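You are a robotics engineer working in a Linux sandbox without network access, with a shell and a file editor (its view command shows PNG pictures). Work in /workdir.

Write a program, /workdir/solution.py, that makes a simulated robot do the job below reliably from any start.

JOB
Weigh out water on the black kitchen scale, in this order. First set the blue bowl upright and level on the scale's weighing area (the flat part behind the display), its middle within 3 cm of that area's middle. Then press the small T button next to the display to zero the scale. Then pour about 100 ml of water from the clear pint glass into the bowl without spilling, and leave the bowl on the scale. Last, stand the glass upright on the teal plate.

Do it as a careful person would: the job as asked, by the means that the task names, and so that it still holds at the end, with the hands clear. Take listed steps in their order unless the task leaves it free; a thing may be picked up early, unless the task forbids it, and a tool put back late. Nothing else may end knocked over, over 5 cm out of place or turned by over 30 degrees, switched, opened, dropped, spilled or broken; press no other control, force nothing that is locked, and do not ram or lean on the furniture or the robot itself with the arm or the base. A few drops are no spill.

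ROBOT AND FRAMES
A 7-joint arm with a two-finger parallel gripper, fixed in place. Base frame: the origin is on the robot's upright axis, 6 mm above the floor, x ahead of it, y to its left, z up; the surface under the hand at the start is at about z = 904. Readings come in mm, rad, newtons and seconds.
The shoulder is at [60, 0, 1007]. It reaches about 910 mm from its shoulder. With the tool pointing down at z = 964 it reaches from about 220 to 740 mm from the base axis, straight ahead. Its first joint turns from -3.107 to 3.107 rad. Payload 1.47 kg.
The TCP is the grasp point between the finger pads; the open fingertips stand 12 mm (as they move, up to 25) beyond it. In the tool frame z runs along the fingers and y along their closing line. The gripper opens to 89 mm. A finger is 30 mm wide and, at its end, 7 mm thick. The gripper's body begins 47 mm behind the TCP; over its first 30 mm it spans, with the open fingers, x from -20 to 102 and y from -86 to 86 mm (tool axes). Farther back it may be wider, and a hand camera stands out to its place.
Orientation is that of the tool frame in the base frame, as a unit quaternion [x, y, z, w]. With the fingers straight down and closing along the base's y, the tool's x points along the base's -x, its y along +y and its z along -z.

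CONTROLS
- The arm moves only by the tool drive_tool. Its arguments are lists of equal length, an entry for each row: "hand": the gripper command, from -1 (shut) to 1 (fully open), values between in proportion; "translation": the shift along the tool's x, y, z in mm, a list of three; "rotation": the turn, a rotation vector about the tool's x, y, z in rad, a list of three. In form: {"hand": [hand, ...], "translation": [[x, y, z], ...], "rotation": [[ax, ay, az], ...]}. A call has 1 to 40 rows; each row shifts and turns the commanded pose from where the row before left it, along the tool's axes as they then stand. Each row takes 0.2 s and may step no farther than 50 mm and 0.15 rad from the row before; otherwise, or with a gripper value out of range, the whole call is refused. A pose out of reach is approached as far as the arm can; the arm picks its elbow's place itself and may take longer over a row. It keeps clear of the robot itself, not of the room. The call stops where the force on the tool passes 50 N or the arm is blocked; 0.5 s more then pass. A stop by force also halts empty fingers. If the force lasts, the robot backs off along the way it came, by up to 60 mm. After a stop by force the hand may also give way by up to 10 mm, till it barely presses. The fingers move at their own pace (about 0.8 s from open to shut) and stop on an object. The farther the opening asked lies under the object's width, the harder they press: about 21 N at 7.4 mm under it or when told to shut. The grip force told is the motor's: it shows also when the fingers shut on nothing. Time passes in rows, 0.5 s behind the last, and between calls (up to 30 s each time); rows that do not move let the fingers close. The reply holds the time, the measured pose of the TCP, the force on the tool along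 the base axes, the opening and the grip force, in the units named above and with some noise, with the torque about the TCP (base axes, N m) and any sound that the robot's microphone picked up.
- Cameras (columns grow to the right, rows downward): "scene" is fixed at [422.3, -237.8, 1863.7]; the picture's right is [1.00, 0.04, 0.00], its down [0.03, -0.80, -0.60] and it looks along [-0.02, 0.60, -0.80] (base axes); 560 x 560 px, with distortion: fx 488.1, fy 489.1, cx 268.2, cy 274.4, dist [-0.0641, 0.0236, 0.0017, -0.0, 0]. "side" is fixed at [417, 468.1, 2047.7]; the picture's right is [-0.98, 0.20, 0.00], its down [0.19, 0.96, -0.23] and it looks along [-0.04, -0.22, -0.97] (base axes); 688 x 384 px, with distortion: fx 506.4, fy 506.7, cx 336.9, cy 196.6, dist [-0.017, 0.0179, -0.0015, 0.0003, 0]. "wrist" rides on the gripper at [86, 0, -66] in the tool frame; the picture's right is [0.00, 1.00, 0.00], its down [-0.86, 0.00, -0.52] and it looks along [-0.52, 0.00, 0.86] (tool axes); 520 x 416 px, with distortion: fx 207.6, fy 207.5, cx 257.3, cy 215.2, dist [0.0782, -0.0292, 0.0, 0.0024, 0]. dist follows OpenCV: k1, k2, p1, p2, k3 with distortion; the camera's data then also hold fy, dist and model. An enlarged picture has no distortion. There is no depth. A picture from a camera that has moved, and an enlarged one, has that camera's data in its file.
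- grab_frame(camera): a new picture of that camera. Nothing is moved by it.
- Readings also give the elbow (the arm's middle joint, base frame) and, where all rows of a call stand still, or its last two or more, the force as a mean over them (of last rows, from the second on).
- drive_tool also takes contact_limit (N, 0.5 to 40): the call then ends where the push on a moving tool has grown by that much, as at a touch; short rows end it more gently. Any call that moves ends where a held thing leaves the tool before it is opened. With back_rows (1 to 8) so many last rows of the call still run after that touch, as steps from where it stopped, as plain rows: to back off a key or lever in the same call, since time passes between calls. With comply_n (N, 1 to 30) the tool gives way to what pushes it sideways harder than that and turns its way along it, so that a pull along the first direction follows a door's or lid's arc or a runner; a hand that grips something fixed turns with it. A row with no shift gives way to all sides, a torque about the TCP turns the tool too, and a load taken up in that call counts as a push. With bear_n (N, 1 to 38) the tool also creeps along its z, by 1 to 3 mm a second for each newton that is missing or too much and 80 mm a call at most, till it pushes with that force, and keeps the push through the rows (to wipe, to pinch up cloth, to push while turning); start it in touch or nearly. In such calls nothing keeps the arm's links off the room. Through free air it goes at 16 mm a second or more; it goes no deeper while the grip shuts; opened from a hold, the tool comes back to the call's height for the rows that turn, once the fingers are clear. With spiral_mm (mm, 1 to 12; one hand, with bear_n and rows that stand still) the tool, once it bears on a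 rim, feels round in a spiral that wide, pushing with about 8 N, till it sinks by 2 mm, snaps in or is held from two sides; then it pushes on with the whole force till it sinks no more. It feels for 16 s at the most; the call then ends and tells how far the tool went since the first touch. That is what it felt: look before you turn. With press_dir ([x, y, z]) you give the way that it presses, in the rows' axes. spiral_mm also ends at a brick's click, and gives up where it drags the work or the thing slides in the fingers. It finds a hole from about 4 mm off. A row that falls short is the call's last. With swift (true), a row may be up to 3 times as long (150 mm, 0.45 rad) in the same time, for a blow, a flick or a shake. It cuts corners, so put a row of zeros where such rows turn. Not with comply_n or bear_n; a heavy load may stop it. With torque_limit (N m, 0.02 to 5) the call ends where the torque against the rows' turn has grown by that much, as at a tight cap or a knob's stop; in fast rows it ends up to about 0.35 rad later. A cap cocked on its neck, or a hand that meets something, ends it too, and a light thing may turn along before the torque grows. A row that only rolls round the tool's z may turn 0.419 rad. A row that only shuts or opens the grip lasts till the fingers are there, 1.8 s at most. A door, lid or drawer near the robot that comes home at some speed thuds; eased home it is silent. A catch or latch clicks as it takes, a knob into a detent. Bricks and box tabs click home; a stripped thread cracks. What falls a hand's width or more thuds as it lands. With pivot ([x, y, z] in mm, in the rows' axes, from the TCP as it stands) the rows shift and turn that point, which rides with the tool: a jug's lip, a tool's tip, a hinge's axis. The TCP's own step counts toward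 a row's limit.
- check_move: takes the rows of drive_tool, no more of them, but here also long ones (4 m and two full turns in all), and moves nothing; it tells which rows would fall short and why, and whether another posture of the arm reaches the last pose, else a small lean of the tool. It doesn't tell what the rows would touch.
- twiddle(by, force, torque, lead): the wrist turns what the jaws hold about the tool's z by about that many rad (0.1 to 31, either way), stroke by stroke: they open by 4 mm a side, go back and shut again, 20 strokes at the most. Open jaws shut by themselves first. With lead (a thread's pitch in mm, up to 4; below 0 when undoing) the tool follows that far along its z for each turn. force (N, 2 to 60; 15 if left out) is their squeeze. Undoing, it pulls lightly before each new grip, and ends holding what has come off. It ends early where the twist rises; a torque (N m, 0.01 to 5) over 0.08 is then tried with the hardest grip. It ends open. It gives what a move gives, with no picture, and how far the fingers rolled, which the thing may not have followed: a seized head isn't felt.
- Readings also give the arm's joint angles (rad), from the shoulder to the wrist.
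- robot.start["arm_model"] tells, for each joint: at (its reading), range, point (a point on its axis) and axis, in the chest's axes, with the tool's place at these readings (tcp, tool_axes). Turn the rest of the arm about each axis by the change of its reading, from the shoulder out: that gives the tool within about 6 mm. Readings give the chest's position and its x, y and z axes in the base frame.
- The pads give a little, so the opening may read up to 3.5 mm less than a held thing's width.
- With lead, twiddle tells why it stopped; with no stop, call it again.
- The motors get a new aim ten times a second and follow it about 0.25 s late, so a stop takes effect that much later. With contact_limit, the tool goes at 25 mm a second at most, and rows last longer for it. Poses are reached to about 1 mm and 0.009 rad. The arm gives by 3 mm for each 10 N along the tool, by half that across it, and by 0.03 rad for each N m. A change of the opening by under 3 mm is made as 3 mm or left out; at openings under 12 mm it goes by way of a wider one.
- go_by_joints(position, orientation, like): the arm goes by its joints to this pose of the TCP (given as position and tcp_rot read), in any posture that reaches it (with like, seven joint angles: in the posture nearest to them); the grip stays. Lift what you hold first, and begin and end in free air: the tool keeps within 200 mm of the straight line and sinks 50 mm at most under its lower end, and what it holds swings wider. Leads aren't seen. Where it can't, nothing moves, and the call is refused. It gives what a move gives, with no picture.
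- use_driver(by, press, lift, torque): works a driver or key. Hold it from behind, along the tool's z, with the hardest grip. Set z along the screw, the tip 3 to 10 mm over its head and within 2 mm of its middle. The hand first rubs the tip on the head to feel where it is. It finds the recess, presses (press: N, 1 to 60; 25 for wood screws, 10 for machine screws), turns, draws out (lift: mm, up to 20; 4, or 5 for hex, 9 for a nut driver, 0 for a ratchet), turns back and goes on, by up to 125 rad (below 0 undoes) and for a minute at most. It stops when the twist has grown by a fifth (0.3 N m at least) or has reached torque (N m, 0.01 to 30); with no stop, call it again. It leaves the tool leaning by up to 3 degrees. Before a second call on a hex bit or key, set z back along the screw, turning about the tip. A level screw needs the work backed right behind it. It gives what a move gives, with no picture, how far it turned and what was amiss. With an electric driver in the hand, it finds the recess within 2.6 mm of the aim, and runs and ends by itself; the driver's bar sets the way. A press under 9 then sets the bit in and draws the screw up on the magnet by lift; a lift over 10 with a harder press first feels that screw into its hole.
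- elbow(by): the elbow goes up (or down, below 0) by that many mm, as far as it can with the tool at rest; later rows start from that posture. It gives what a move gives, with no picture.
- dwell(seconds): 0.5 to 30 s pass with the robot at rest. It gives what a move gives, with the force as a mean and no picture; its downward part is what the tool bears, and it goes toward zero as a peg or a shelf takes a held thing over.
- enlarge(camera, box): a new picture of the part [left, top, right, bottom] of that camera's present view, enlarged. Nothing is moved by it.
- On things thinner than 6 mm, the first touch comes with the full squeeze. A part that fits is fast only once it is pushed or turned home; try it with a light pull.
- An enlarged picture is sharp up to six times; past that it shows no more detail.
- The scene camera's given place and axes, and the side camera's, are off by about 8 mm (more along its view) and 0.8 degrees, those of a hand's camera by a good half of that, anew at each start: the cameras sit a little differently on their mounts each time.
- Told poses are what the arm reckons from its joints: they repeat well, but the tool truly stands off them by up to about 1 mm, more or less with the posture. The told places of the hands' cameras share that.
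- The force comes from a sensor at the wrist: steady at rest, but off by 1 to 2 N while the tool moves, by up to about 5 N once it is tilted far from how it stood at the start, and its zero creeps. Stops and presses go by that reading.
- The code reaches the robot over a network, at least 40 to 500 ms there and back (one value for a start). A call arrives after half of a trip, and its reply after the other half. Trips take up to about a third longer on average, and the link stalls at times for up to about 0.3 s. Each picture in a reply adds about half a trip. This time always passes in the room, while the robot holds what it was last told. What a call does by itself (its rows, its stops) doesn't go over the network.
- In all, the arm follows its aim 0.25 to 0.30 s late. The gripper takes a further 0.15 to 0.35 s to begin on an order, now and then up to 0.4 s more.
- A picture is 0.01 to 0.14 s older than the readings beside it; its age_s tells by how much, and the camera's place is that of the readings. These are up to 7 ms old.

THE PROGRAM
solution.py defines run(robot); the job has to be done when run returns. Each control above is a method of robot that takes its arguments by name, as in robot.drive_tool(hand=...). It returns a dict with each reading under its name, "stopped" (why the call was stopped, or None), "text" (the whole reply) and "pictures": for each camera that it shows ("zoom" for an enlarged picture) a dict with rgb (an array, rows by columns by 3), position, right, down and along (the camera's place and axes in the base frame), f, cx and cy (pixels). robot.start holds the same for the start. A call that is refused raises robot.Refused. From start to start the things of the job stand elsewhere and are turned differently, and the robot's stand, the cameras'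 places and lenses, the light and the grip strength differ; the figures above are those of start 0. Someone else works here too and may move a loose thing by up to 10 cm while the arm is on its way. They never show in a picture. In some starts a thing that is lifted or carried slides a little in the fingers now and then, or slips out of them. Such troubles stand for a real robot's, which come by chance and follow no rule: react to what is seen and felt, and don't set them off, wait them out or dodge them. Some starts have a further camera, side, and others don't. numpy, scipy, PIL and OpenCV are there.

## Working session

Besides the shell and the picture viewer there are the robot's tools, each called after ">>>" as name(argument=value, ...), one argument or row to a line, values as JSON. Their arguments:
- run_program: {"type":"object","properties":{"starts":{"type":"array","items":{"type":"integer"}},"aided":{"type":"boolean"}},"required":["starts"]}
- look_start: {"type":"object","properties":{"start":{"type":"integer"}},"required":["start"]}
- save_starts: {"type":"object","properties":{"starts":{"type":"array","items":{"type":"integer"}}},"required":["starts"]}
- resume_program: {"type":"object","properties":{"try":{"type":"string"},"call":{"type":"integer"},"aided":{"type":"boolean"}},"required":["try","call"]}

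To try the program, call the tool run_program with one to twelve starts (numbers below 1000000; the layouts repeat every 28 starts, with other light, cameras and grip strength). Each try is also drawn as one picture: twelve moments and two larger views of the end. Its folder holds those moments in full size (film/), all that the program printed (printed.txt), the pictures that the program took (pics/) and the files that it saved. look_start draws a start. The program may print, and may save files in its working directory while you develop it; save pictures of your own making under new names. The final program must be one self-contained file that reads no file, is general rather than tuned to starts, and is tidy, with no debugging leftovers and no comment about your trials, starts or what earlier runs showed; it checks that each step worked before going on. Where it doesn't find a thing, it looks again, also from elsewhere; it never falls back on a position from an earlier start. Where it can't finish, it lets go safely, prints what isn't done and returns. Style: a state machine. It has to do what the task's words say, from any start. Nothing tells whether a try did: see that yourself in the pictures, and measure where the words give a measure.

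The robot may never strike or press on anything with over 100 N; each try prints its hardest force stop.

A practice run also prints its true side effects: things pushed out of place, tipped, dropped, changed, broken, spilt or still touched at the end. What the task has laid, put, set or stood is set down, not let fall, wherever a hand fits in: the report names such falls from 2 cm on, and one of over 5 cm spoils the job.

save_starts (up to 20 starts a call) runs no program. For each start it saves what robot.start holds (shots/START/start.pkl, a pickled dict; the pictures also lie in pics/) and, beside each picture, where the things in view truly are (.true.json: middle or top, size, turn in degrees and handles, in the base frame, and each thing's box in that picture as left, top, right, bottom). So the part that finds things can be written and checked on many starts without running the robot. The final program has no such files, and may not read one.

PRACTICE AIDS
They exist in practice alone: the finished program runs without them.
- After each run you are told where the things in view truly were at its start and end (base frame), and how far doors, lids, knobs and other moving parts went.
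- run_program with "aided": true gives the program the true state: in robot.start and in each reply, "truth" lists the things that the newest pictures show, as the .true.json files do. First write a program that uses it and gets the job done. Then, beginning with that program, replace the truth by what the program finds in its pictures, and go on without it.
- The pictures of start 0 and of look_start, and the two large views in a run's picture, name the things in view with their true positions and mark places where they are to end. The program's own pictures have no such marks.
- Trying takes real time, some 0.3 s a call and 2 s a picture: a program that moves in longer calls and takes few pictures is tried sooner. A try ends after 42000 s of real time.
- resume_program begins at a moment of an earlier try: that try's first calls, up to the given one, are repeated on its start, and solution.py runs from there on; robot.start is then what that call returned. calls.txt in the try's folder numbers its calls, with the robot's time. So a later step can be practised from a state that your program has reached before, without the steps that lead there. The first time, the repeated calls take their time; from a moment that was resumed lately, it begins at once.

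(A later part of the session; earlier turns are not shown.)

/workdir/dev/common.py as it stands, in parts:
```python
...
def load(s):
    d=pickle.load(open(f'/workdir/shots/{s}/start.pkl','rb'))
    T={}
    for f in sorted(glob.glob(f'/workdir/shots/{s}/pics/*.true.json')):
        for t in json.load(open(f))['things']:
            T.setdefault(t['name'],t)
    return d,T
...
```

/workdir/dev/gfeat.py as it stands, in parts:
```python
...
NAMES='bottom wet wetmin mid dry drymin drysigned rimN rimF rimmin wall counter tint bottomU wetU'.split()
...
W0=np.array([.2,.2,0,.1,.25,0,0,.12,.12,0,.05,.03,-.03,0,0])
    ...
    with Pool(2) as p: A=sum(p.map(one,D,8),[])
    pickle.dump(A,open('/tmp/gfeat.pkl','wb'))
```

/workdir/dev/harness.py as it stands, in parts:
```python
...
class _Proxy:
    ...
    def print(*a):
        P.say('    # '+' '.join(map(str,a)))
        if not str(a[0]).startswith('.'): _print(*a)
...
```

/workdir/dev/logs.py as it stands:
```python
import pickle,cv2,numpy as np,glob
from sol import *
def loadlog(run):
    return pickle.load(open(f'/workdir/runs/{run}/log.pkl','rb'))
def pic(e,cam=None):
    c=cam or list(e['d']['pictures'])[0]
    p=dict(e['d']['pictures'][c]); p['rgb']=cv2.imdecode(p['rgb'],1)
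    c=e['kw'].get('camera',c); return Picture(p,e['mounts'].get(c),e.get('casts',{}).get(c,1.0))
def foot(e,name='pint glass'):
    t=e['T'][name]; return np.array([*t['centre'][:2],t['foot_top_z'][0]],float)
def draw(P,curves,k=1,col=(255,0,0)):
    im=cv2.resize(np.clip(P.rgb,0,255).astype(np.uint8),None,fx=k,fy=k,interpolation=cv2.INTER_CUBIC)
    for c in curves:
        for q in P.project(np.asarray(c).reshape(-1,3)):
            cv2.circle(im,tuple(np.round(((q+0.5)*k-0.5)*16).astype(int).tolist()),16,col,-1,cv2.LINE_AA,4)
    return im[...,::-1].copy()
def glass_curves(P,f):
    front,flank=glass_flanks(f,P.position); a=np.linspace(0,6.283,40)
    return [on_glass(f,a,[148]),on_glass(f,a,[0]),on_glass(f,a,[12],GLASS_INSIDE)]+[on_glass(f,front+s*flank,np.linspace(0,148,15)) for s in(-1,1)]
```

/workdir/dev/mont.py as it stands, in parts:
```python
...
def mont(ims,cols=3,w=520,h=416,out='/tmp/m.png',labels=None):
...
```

```bash
cd /workdir/dev && cat > gfit.py <<'E'
from gfeat import *
from scipy.optimize import minimize
A=pickle.load(open('/tmp/gfeat.pkl','rb')); A=[a for a in A if not a[5] or 'glass' in a[2] or (a[2].startswith('check_bowl>locate') and a[7]@W0>0.4)]
X=np.array([a[7] for a in A]); y=np.array([a[5] for a in A])
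np.set_printoptions(precision=2,suppress=True,linewidth=200); print(NAMES,y.sum())
def rep(w,t):
    s=X@w; print(t,w,'\n  pos',np.percentile(s[y==1],[0,1,3,10,50]),'neg',np.percentile(s[y==0],[50,90,99,99.7,100]))
    print('  ',[(A[j][0][4:],A[j][1],A[j][2][:22]) for j in np.argsort(np.where(y,s,9))[:5]],[(A[j][0][4:],A[j][1],round(A[j][6])) for j in np.argsort(-np.where(y,-9,s))[:6]])
    near=(y==0)&np.array([a[6]<170 for a in A]); print('   near neg',np.percentile(s[near],[99,100]))
rep(W0,'W0')
def W(**k): return np.array([k.get(n,0) for n in NAMES])
rep(W(bottom=.3,wet=.14,mid=.1,dry=.2,drysigned=.08,rimN=.09,rimF=.09,counter=.03,wall=.03,tint=-.05),'hand')
rep(W(bottom=.3,wet=.14,mid=.12,dry=.24,rimN=.1,rimF=.1,counter=.03,wall=.03),'hand2')
rep(W(bottom=.28,wetU=.16,mid=.1,dry=.16,drysigned=.12,rimN=.09,rimF=.09,counter=.03,wall=.03),'hand3')
print('pos err',np.percentile([a[6] for a in A if a[5]],[50,90,100]))
E
python3 gfit.py
```

```text
['bottom', 'wet', 'wetmin', 'mid', 'dry', 'drymin', 'drysigned', 'rimN', 'rimF', 'rimmin', 'wall', 'counter', 'tint', 'bottomU', 'wetU'] 344
W0 [ 0.2   0.2   0.    0.1   0.25  0.    0.    0.12  0.12  0.    0.05  0.03 -0.03  0.    0.  ] 
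  pos [0.4  0.48 0.51 0.56 0.64] neg [0.25 0.38 0.46 0.48 0.52]
   [('start37', 63, 'pick_glass>locate>look'), ('start30', 46, 'check_bowl>locate>look'), ('start31', 43, 'check_bowl>locate>look'), ('start30', 141, 'check_glass'), ('start36', 149, 'check_bowl>locate>look')] [('start3', 51, 19), ('start17', 110, 122), ('start35', 88, 18), ('start23', 111, 93), ('start21', 78, 108), ('start36', 102, 121)]
   near neg [0.47 0.52]
hand [ 0.3   0.14  0.    0.1   0.2   0.    0.08  0.09  0.09  0.    0.03  0.03 -0.05  0.    0.  ] 
  pos [0.36 0.43 0.49 0.54 0.62] neg [0.21 0.32 0.41 0.44 0.47]
   [('start31', 43, 'check_bowl>locate>look'), ('start37', 63, 'pick_glass>locate>look'), ('start30', 46, 'check_bowl>locate>look'), ('start30', 141, 'check_glass'), ('start25', 43, 'check_bowl>locate>look')] [('start10', 24, 744), ('start38', 21, 744), ('start34', 191, 692), ('start34', 215, 694), ('start33', 25, 768), ('start15', 25, 670)]
   near neg [0.38 0.43]
hand2 [0.3  0.14 0.   0.12 0.24 0.   0.   0.1  0.1  0.   0.03 0.03 0.   0.   0.  ] 
  pos [0.4  0.49 0.52 0.57 0.65] neg [0.25 0.37 0.46 0.49 0.52]
   [('start31', 43, 'check_bowl>locate>look'), ('start30', 46, 'check_bowl>locate>look'), ('start37', 63, 'pick_glass>locate>look'), ('start30', 141, 'check_glass'), ('start25', 43, 'check_bowl>locate>look')] [('start33', 25, 768), ('start38', 21, 744), ('start10', 24, 744), ('start11', 17, 671), ('start28', 25, 576), ('start39', 49, 313)]
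   near neg [0.43 0.47]
hand3 [0.28 0.   0.   0.1  0.16 0.   0.12 0.09 0.09 0.   0.03 0.03 0.   0.   0.16] 
  pos [0.36 0.44 0.48 0.55 0.63] neg [0.23 0.33 0.42 0.45 0.49]
   [('start31', 43, 'check_bowl>locate>look'), ('start37', 63, 'pick_glass>locate>look'), ('start30', 141, 'check_glass'), ('start30', 46, 'check_bowl>locate>look'), ('start25', 43, 'check_bowl>locate>look')] [('start10', 24, 744), ('start34', 191, 692), ('start15', 25, 670), ('start34', 215, 694), ('start38', 21, 744), ('start30', 155, 512)]
   near neg [0.39 0.44]
pos err [2.   3.16 5.66]
```

```bash
cd /workdir/dev && cat > /tmp/a.py <<'E'
import sys; sys.path.insert(0,'/workdir/dev')
from logs import *; from mont import mont
D=pickle.load(open('/tmp/gdata.pkl','rb')); A=pickle.load(open('/tmp/gfeat.pkl','rb'))
np.set_printoptions(precision=2,suppress=True,linewidth=200)
ims=[];lab=[]
for k in [('start31',43),('start37',63),('start30',46),('start25',43),('start10',24),('start34',191),('start38',21),('start15',25)]:
    d=[d for d in D if (d['run'][4:],d['i'])==k][-1]; P=pic(d['e']); ims.append(draw(P,glass_curves(P,d['foot']),2)); lab.append(k)
    a=[a for a in A if (a[0],a[1])==(d['run'],d['i'])][0]; print(k,a[5],round(a[6]),a[7])
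mont(ims,4,490,392,labels=lab)
E
python3 /tmp/a.py
```

```text
('start31', 43) 1 6 [ 0.23  0.42  0.03  0.37  0.69  0.57  0.19  0.14  0.46  0.14  0.98 -1.    0.18  0.23  0.42]
('start37', 63) 1 5 [ 0.74  0.51  0.28  0.4   0.1   0.07 -0.07  0.01  0.08  0.01  1.    1.    0.21  0.74  0.51]
('start30', 46) 1 3 [ 0.62  0.25 -0.17  0.43  0.29  0.22  0.26  0.33  0.02  0.02  1.    1.    0.28  0.62  0.32]
('start25', 43) 1 4 [ 0.6   0.64  0.56  0.57  0.17  0.05 -0.17  0.28  0.31  0.28  1.    1.    0.19  0.6   0.64]
('start10', 24) 0 744 [0.7  0.5  0.49 0.5  0.24 0.1  0.18 0.15 0.36 0.15 1.   1.   0.52 0.7  0.5 ]
('start34', 191) 0 692 [ 0.7   0.54  0.43  0.21  0.28 -0.11  0.09  0.24  0.31  0.24  1.    1.    0.5   0.7   0.54]
('start38', 21) 0 744 [ 0.78  0.43  0.4   0.57  0.17  0.04 -0.14  0.09  0.46  0.09  1.    1.    0.5   0.78  0.43]
('start15', 25) 0 670 [ 0.73  0.56  0.46  0.29  0.25 -0.03  0.03  0.11  0.36  0.11  1.    1.    0.58  0.73  0.56]
```

View /tmp/m.png

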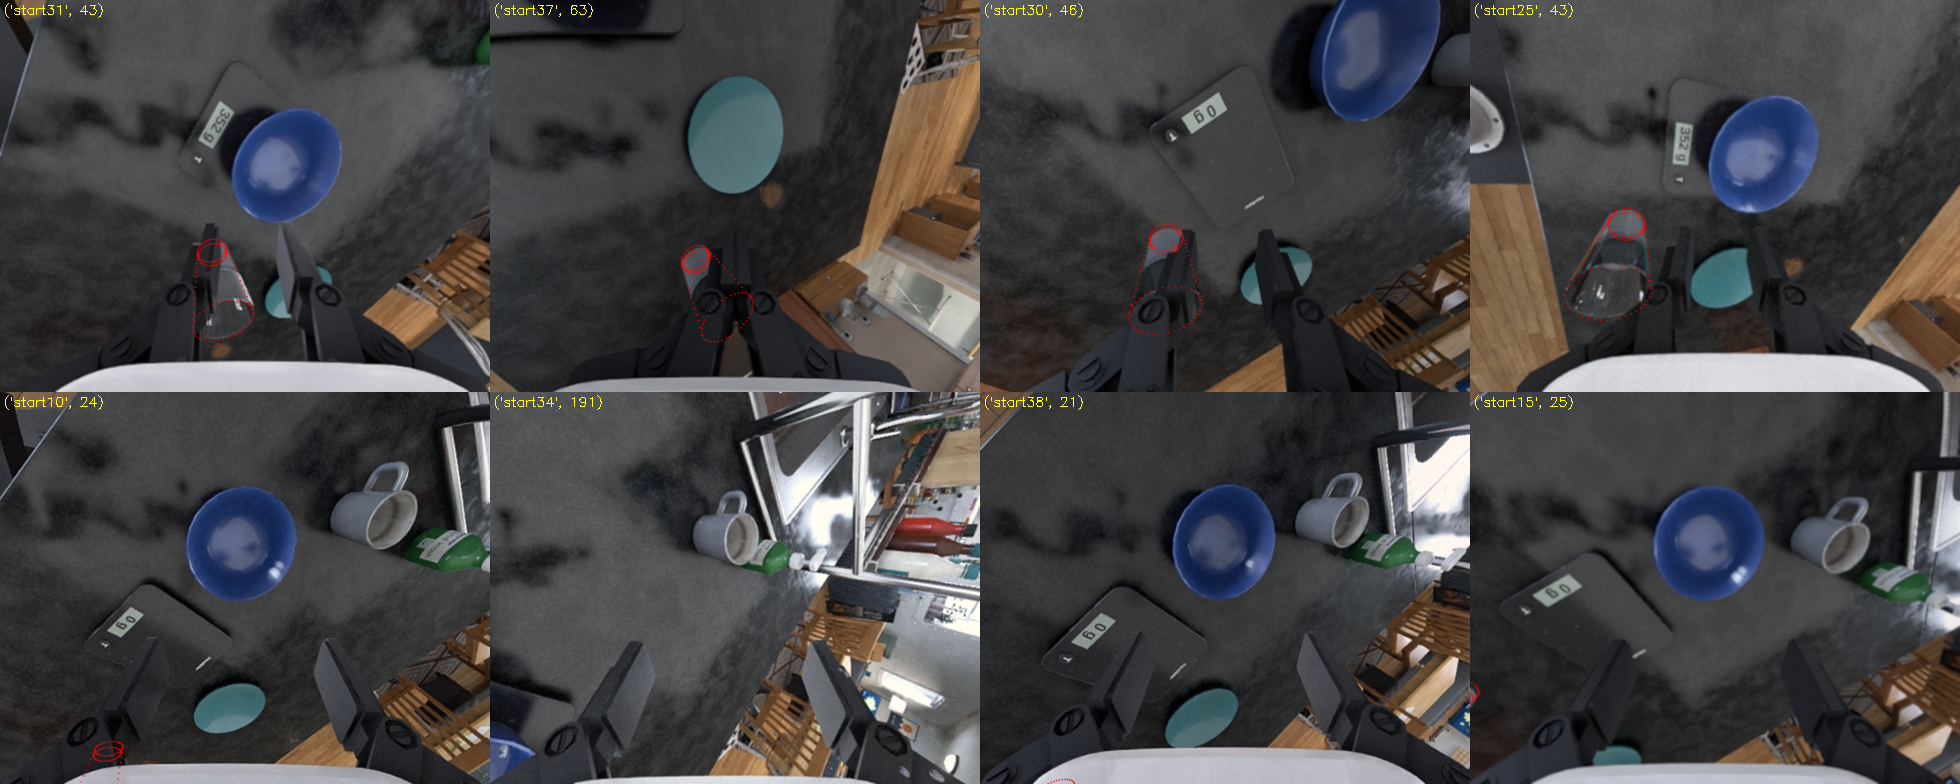

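```bash
cd /workdir && wc -l src/*.py && cat src/a_head.py src/d_glass.py
```

```text
  176 src/a_head.py
  103 src/b_scale.py
   47 src/b_zread.py
   71 src/c_round.py
  127 src/d_glass.py
   48 src/e_water.py
  174 src/f_arm.py
   84 src/g_eyes.py
  589 src/h_job.py
 1419 total
"""Weigh out water: bowl onto the scale, tare, pour 100 ml, glass onto the plate.

Lengths are in mm, angles in rad, masses in g.  A pose is a pair (position, axes)
in the base frame; the place of a round thing is the middle of its foot.
"""
import collections
import copy
import itertools

import cv2
import numpy as np
from scipy import ndimage
from scipy.optimize import brentq, least_squares
from scipy.spatial.transform import Rotation

UP = np.array([0.0, 0.0, 1.0])
DEG = np.pi / 180
ROUGH_COUNTER_Z = 908.0

# Outlines of the round things: (height over the foot, radius).
BOWL = np.array([[0, 40], [22, 62], [45, 71], [70, 79.5]], float)
PLATE = np.array([[0, 55], [16, 94.5], [19, 94.5]], float)
GLASS = np.array([[0, 29.7], [148.5, 42.7]], float)
GLASS_INSIDE = np.array([[12, 28.5], [148.5, 40.3]], float)
BOWL_WALL_LEAN = 20 * DEG
PLATE_FLOOR = 6.0

# The scale's top, from the middle of the weighing area: x to the right, y to the back.
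SCALE_HEIGHT = 18.0
SCALE_MIDDLE = np.array([0.0, -18.0, 0.0])
SCALE_HALF = np.array([85.0, 110.0])
DISPLAY = np.array([0.0, -104.0, 0.0])
DISPLAY_HALF = np.array([30.0, 12.0])
DISPLAY_COLOUR = np.array([0.94, 1.0, 0.96])
BUTTON = np.array([55.0, -104.0, 3.0])
LOGO = np.array([0.0, 69.0, 0.0])


class Trouble(Exception):
    """A step did not work; the text says what was seen or felt."""


# ---------------------------------------------------------------- geometry

def unit(v):
    return v / np.linalg.norm(v, axis=-1, keepdims=True)


def heading(angle):
    """The level unit vector (or vectors) at this angle from the base's x."""
    return np.stack([np.cos(angle), np.sin(angle), np.zeros_like(angle, float)], -1)


def turn(vector):
    return Rotation.from_rotvec(vector).as_matrix()


def turn_between(a, b):
    """The rotation vector, along the axes a, that takes the axes a to b."""
    return Rotation.from_matrix(a.T @ b).as_rotvec()


def axes_from(z, x):
    x = unit(x - z * (x @ z))
    return np.column_stack([x, np.cross(z, x), z])


def apart(a, b):
    """The level distance between two points."""
    return np.linalg.norm((a - b)[..., :2], axis=-1)


def radius_at(outline, height):
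    return np.interp(height, outline[:, 0], outline[:, 1])


def grid(xs, ys):
    x, y = np.meshgrid(xs, ys)
    return np.stack([x, y, np.zeros_like(x)], -1).astype(float)


class Scale:
    """The place of the scale: the middle of its weighing area, and its turn."""

    def __init__(self, pan, yaw):
        self.pan, self.yaw, self.axes = np.array(pan, float), yaw, turn(UP * yaw)

    @classmethod
    def from_display(cls, middle, yaw):
        return cls(middle - turn(UP * yaw) @ DISPLAY, yaw)

    def at(self, points):
        return self.pan + points @ self.axes.T


class Picture:
    """A picture with its camera, corrected for its colour cast and its mount (a shift and a turn)."""

    def __init__(self, data, mount=None, cast=1.0):
        self.data = data
        self.rgb = np.ascontiguousarray(np.asarray(data["rgb"]) / cast, np.float32)
        self.told = np.asarray(data["position"]), np.column_stack([data["right"], data["down"], data["along"]])
        self.position, self.axes = self.told if mount is None else self.on_mount(mount)
        self.focal = np.array([data["f"], data.get("fy", data["f"])])
        self.centre = np.array([data["cx"], data["cy"]])
        self.dist = np.array(data.get("dist", np.zeros(5)), float)
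        self.size = np.array(self.rgb.shape[1::-1])
        self.grey = self.rgb.mean(axis=2)

    def on_mount(self, mount):
        position, axes = self.told
        return position + axes @ mount[:3], axes @ turn(mount[3:])

    def remounted(self, mount):
        other = copy.copy(self)
        other.position, other.axes = self.on_mount(mount)
        return other

    def project(self, points):
        """Pixels of points; those far out of view land far outside the picture."""
        v = (points - self.position) @ self.axes
        depth = np.maximum(v[..., 2], 1e-3)
        x, y = v[..., 0] / depth, v[..., 1] / depth
        k1, k2, p1, p2, k3 = self.dist
        rr = x * x + y * y
        near = rr < 1.2 * np.sum((np.maximum(self.centre, self.size - self.centre) / self.focal) ** 2)
        gain = 1 + rr * (k1 + rr * (k2 + rr * k3))
        bent = np.stack([x * gain + 2 * p1 * x * y + p2 * (rr + 2 * x * x),
                         y * gain + p1 * (rr + 2 * y * y) + 2 * p2 * x * y], -1)
        return np.where(near[..., None], bent * self.focal + self.centre, -1e4)

    def rays(self, pixels):
        flat = (np.asarray(pixels, float).reshape(-1, 1, 2) - self.centre) / self.focal
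        flat = cv2.undistortPoints(flat, np.eye(3), self.dist).reshape(-1, 2)
        return unit(np.column_stack([flat, np.ones(len(flat))]) @ self.axes.T)

    def on_level(self, pixels, z):
        """Where the rays of these pixels come down to the height z."""
        rays = self.rays(pixels)
        return self.position + rays * (z - self.position[2]) / np.minimum(rays[:, 2:], -1e-3)

    def holds(self, pixels, margin=2):
        return np.all((pixels >= margin) & (pixels <= self.size - 1 - margin), axis=-1)

    def pixel_size(self, point):
        return np.linalg.norm(point - self.position) / self.focal[0]

    def black_out(self, points):
        """Takes the colour out of what a body with these corners covers."""
        pixels = self.project(points)
        cv2.fillConvexPoly(self.rgb, cv2.convexHull(pixels[self.holds(pixels, -200)].astype(np.int32)), (0, 0, 0))

    def grey_at(self, points):
        return sample(self.grey, self.project(points))

    def colour_at(self, points):
        """The median red, green and blue of points (..., n, 3)."""
        pixels = self.project(points)
        return np.array([np.median(sample(self.rgb[..., c], pixels), axis=-1) for c in range(3)])


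def sample(image, pixels):
    return ndimage.map_coordinates(image, [pixels[..., 1], pixels[..., 0]], order=1, mode="nearest")


def likeness(a, b):
    """Normalised correlation of two arrays."""
    a, b = a - a.mean(), b - b.mean()
    return float(np.sum(a * b) / (np.linalg.norm(a) * np.linalg.norm(b) + 1e-9))


def within_reach(points):
    distance = np.linalg.norm(points[..., :2], axis=-1)
    return (distance > 200) & (distance < 1080) & (points[..., 0] > -250)


# ---------------------------------------------------------------- seeing the glass

HALF_RING = np.linspace(-1.35, 1.35, 12)


class Edges:
    """The brightness slopes of a picture at one blur, to be read along drawn curves."""

    def __init__(self, picture, blur):
        self.picture = picture
        light = np.log(picture.grey + 20)
        self.slopes = [ndimage.gaussian_filter(light, blur, order=o) * blur for o in ((0, 1), (1, 0))]

    def along(self, curve, signed=False):
        """How well edges follow a curve (..., n, 3), from about 0 to 1.

        With `signed`, only edges count that are brighter on the curve's left.
        """
        pixels = self.picture.project(curve)
        way = unit(np.gradient(pixels, axis=-2) + 1e-9)
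        gx, gy = (sample(s, pixels) for s in self.slopes)
        across, lengthwise = gx * way[..., 1] - gy * way[..., 0], gx * way[..., 0] + gy * way[..., 1]
        fit = ((across if signed else np.abs(across)) - np.abs(lengthwise)) / (np.hypot(gx, gy) + 0.03)
        return np.mean(np.maximum(fit, -0.2) * self.picture.holds(pixels), axis=-1)


def on_glass(feet, angles, heights, outline=GLASS):
    """Points on the wall of glasses that stand at `feet`."""
    heights = np.asarray(heights, float)
    ring = heading(angles) * radius_at(outline, heights)[..., None]
    return feet[..., None, :] + ring + heights[..., None] * UP


def glass_flanks(feet, eye):
    """The angle of the wall's side that faces the eye, and from there to its two flanks."""
    to_eye = eye - feet
    widening = (GLASS[1, 1] - GLASS[0, 1]) / GLASS[1, 0]
    cosine = (GLASS[0, 1] + widening * to_eye[..., 2]) / (apart(eye, feet) + 1e-6)
    return np.arctan2(to_eye[..., 1], to_eye[..., 0])[..., None], np.arccos(np.clip(cosine, 0, 1))[..., None]


def glass_looks(picture, feet):
    """From -1 to 1: how far there is pale, colourless water at each of `feet`."""
    front, _ = glass_flanks(feet, picture.position)
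    water = picture.project(feet[..., None, :] + 15 * heading(np.arange(7.0)) + UP * 35)
    wall = picture.grey_at(on_glass(feet, front + np.linspace(0.8, 2 * np.pi - 0.8, 11), [110]))
    counter = picture.grey_at(feet[..., None, :] + 45 * heading(front + np.linspace(-1, 1, 7)))
    colour = np.array([np.median(sample(picture.rgb[..., c], water), axis=-1) for c in range(3)]) + 10
    dark = np.minimum(np.percentile(wall, 20, axis=-1), np.median(counter, axis=-1)) + 10
    tint = np.log(colour.max(axis=0) / colour.min(axis=0))
    return np.clip(np.minimum(np.log(colour.mean(axis=0) / dark) / 0.3, (0.5 - tint) / 0.15), -1, 1)


def glass_score(edges, feet):
    """How well the water's body, the flanks over it and the rim fit a glass at each of `feet`."""
    front, flank = glass_flanks(feet, edges.picture.position)
    score = 0.2 * edges.along(on_glass(feet, front + HALF_RING, GLASS_INSIDE[:1, 0], GLASS_INSIDE), signed=True)
    for side, half in ((-1, 0), (1, np.pi)):
        wet, dry = np.linspace(14, 55, 7)[::side], np.linspace(85, 142, 7)
        score += 0.14 * edges.along(on_glass(feet, front + side * flank, wet, GLASS_INSIDE), signed=True)
        score += 0.14 * edges.along(on_glass(feet, front + side * flank, dry))
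        score += 0.12 * edges.along(on_glass(feet, front + half + HALF_RING, GLASS[1:, 0]))
    return score + 0.12 * (glass_looks(edges.picture, feet) - 1)


def guess_glass(pictures, z):
    """The place on the level z where these pictures together show a glass best, or None."""
    feet = grid(np.arange(-250, 1050, 6), np.arange(-1050, 1050, 6)) + UP * z
    votes = np.zeros(feet.shape[:2])
    for picture in pictures:
        shown = within_reach(feet) & picture.holds(picture.project(feet + UP * 70))
        if shown.any():
            scores = np.zeros_like(votes)
            scores[shown] = glass_score(Edges(picture, 1.0), feet[shown])
            votes += np.clip(ndimage.maximum_filter(scores, 5) - 0.15, 0, 0.3)
    return feet.reshape(-1, 3)[np.argmax(votes)] if votes.max() > 0.15 else None


def find_glass(picture, near, span=120):
    """(foot, score) of the glass that stands about `near`, on the same level."""
    feet = near + grid(*[np.arange(-span, span + 1, 3)] * 2).reshape(-1, 3)
    feet = feet[picture.holds(picture.project(feet + UP * 70)) & (apart(feet, picture.position) > 70)]
    if not len(feet):
        return None, 0.0
    coarse, fine = (Edges(picture, max(0.8, blur / picture.pixel_size(near))) for blur in (2.2, 1.3))
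    scores = glass_score(coarse, feet)
    best = (None, 0.0)
    for _ in range(5):
        foot = feet[np.argmax(scores)]
        scores[apart(feet, foot) < 15] -= 1
        about = foot + grid(*[np.arange(-4, 4.1, 0.5)] * 2).reshape(-1, 3)
        local = glass_score(fine, about)
        if local.max() > best[1]:
            best = (about[np.argmax(local)], float(local.max()))
    return best


def height_of_grip(picture, tool, least, most):
    """How far over its foot the glass is held, by its rim and flanks; None if they are not seen."""
    rim, heights = -UP * GLASS[1, 0], np.linspace(100, 145, 16)
    arcs = [(-0.8, 0.8, GLASS_INSIDE), (-0.8, 0.8, GLASS), (1.0, 2.4, GLASS), (2.4, 3.9, GLASS), (3.9, 5.3, GLASS)]
    curves = [on_glass(rim, np.full(16, side * 48 * DEG), heights) for side in (-1, 1)]
    curves += [on_glass(rim, np.linspace(a, b, 16), GLASS[1:, 0], outline) for a, b, outline in arcs]
    curves = np.array(curves)[..., ::-1] * [1, 1, -1]       # along the tool's axes, angle 0 toward the camera

    def fits(edges, guesses):
        """Scores guesses: the rim's middle in the tool's frame, and the glass's pitch in degrees."""
        pitched = np.einsum("gij,cpj->gcpi", turn(guesses[:, 3:] * [0, DEG, 0]), curves)
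        points = tool[0] + (guesses[:, None, None, :3] + pitched) @ tool[1].T
        return edges.along(points).mean(axis=1) - 0.004 * np.abs(guesses[:, 3])

    coarse, fine = Edges(picture, 3.0), Edges(picture, 1.3)
    guesses = np.array(list(itertools.product(GLASS[1, 0] - np.arange(least, most, 1.5), (-1.5, 1.5),
                                              np.arange(-15, 11, 1.5), (-5, 0, 5))))
    steps = np.array(list(itertools.product((-1, 0, 1), repeat=4)))
    scores, found = fits(coarse, guesses), []
    for _ in range(5):
        guess = guesses[np.argmax(scores)]
        scores[np.abs(guesses - guess).max(axis=1) < 4] = -1
        for edges, size in ((coarse, 1.0), (fine, 0.7), (fine, 0.5), (fine, 0.3)):
            local = fits(edges, guess + size * steps)
            guess = guess + size * steps[np.argmax(local)]
        found.append((local.max(), GLASS[1, 0] - guess[0]))
    score, height = max(found)
    return height if score > 0.27 else None
```

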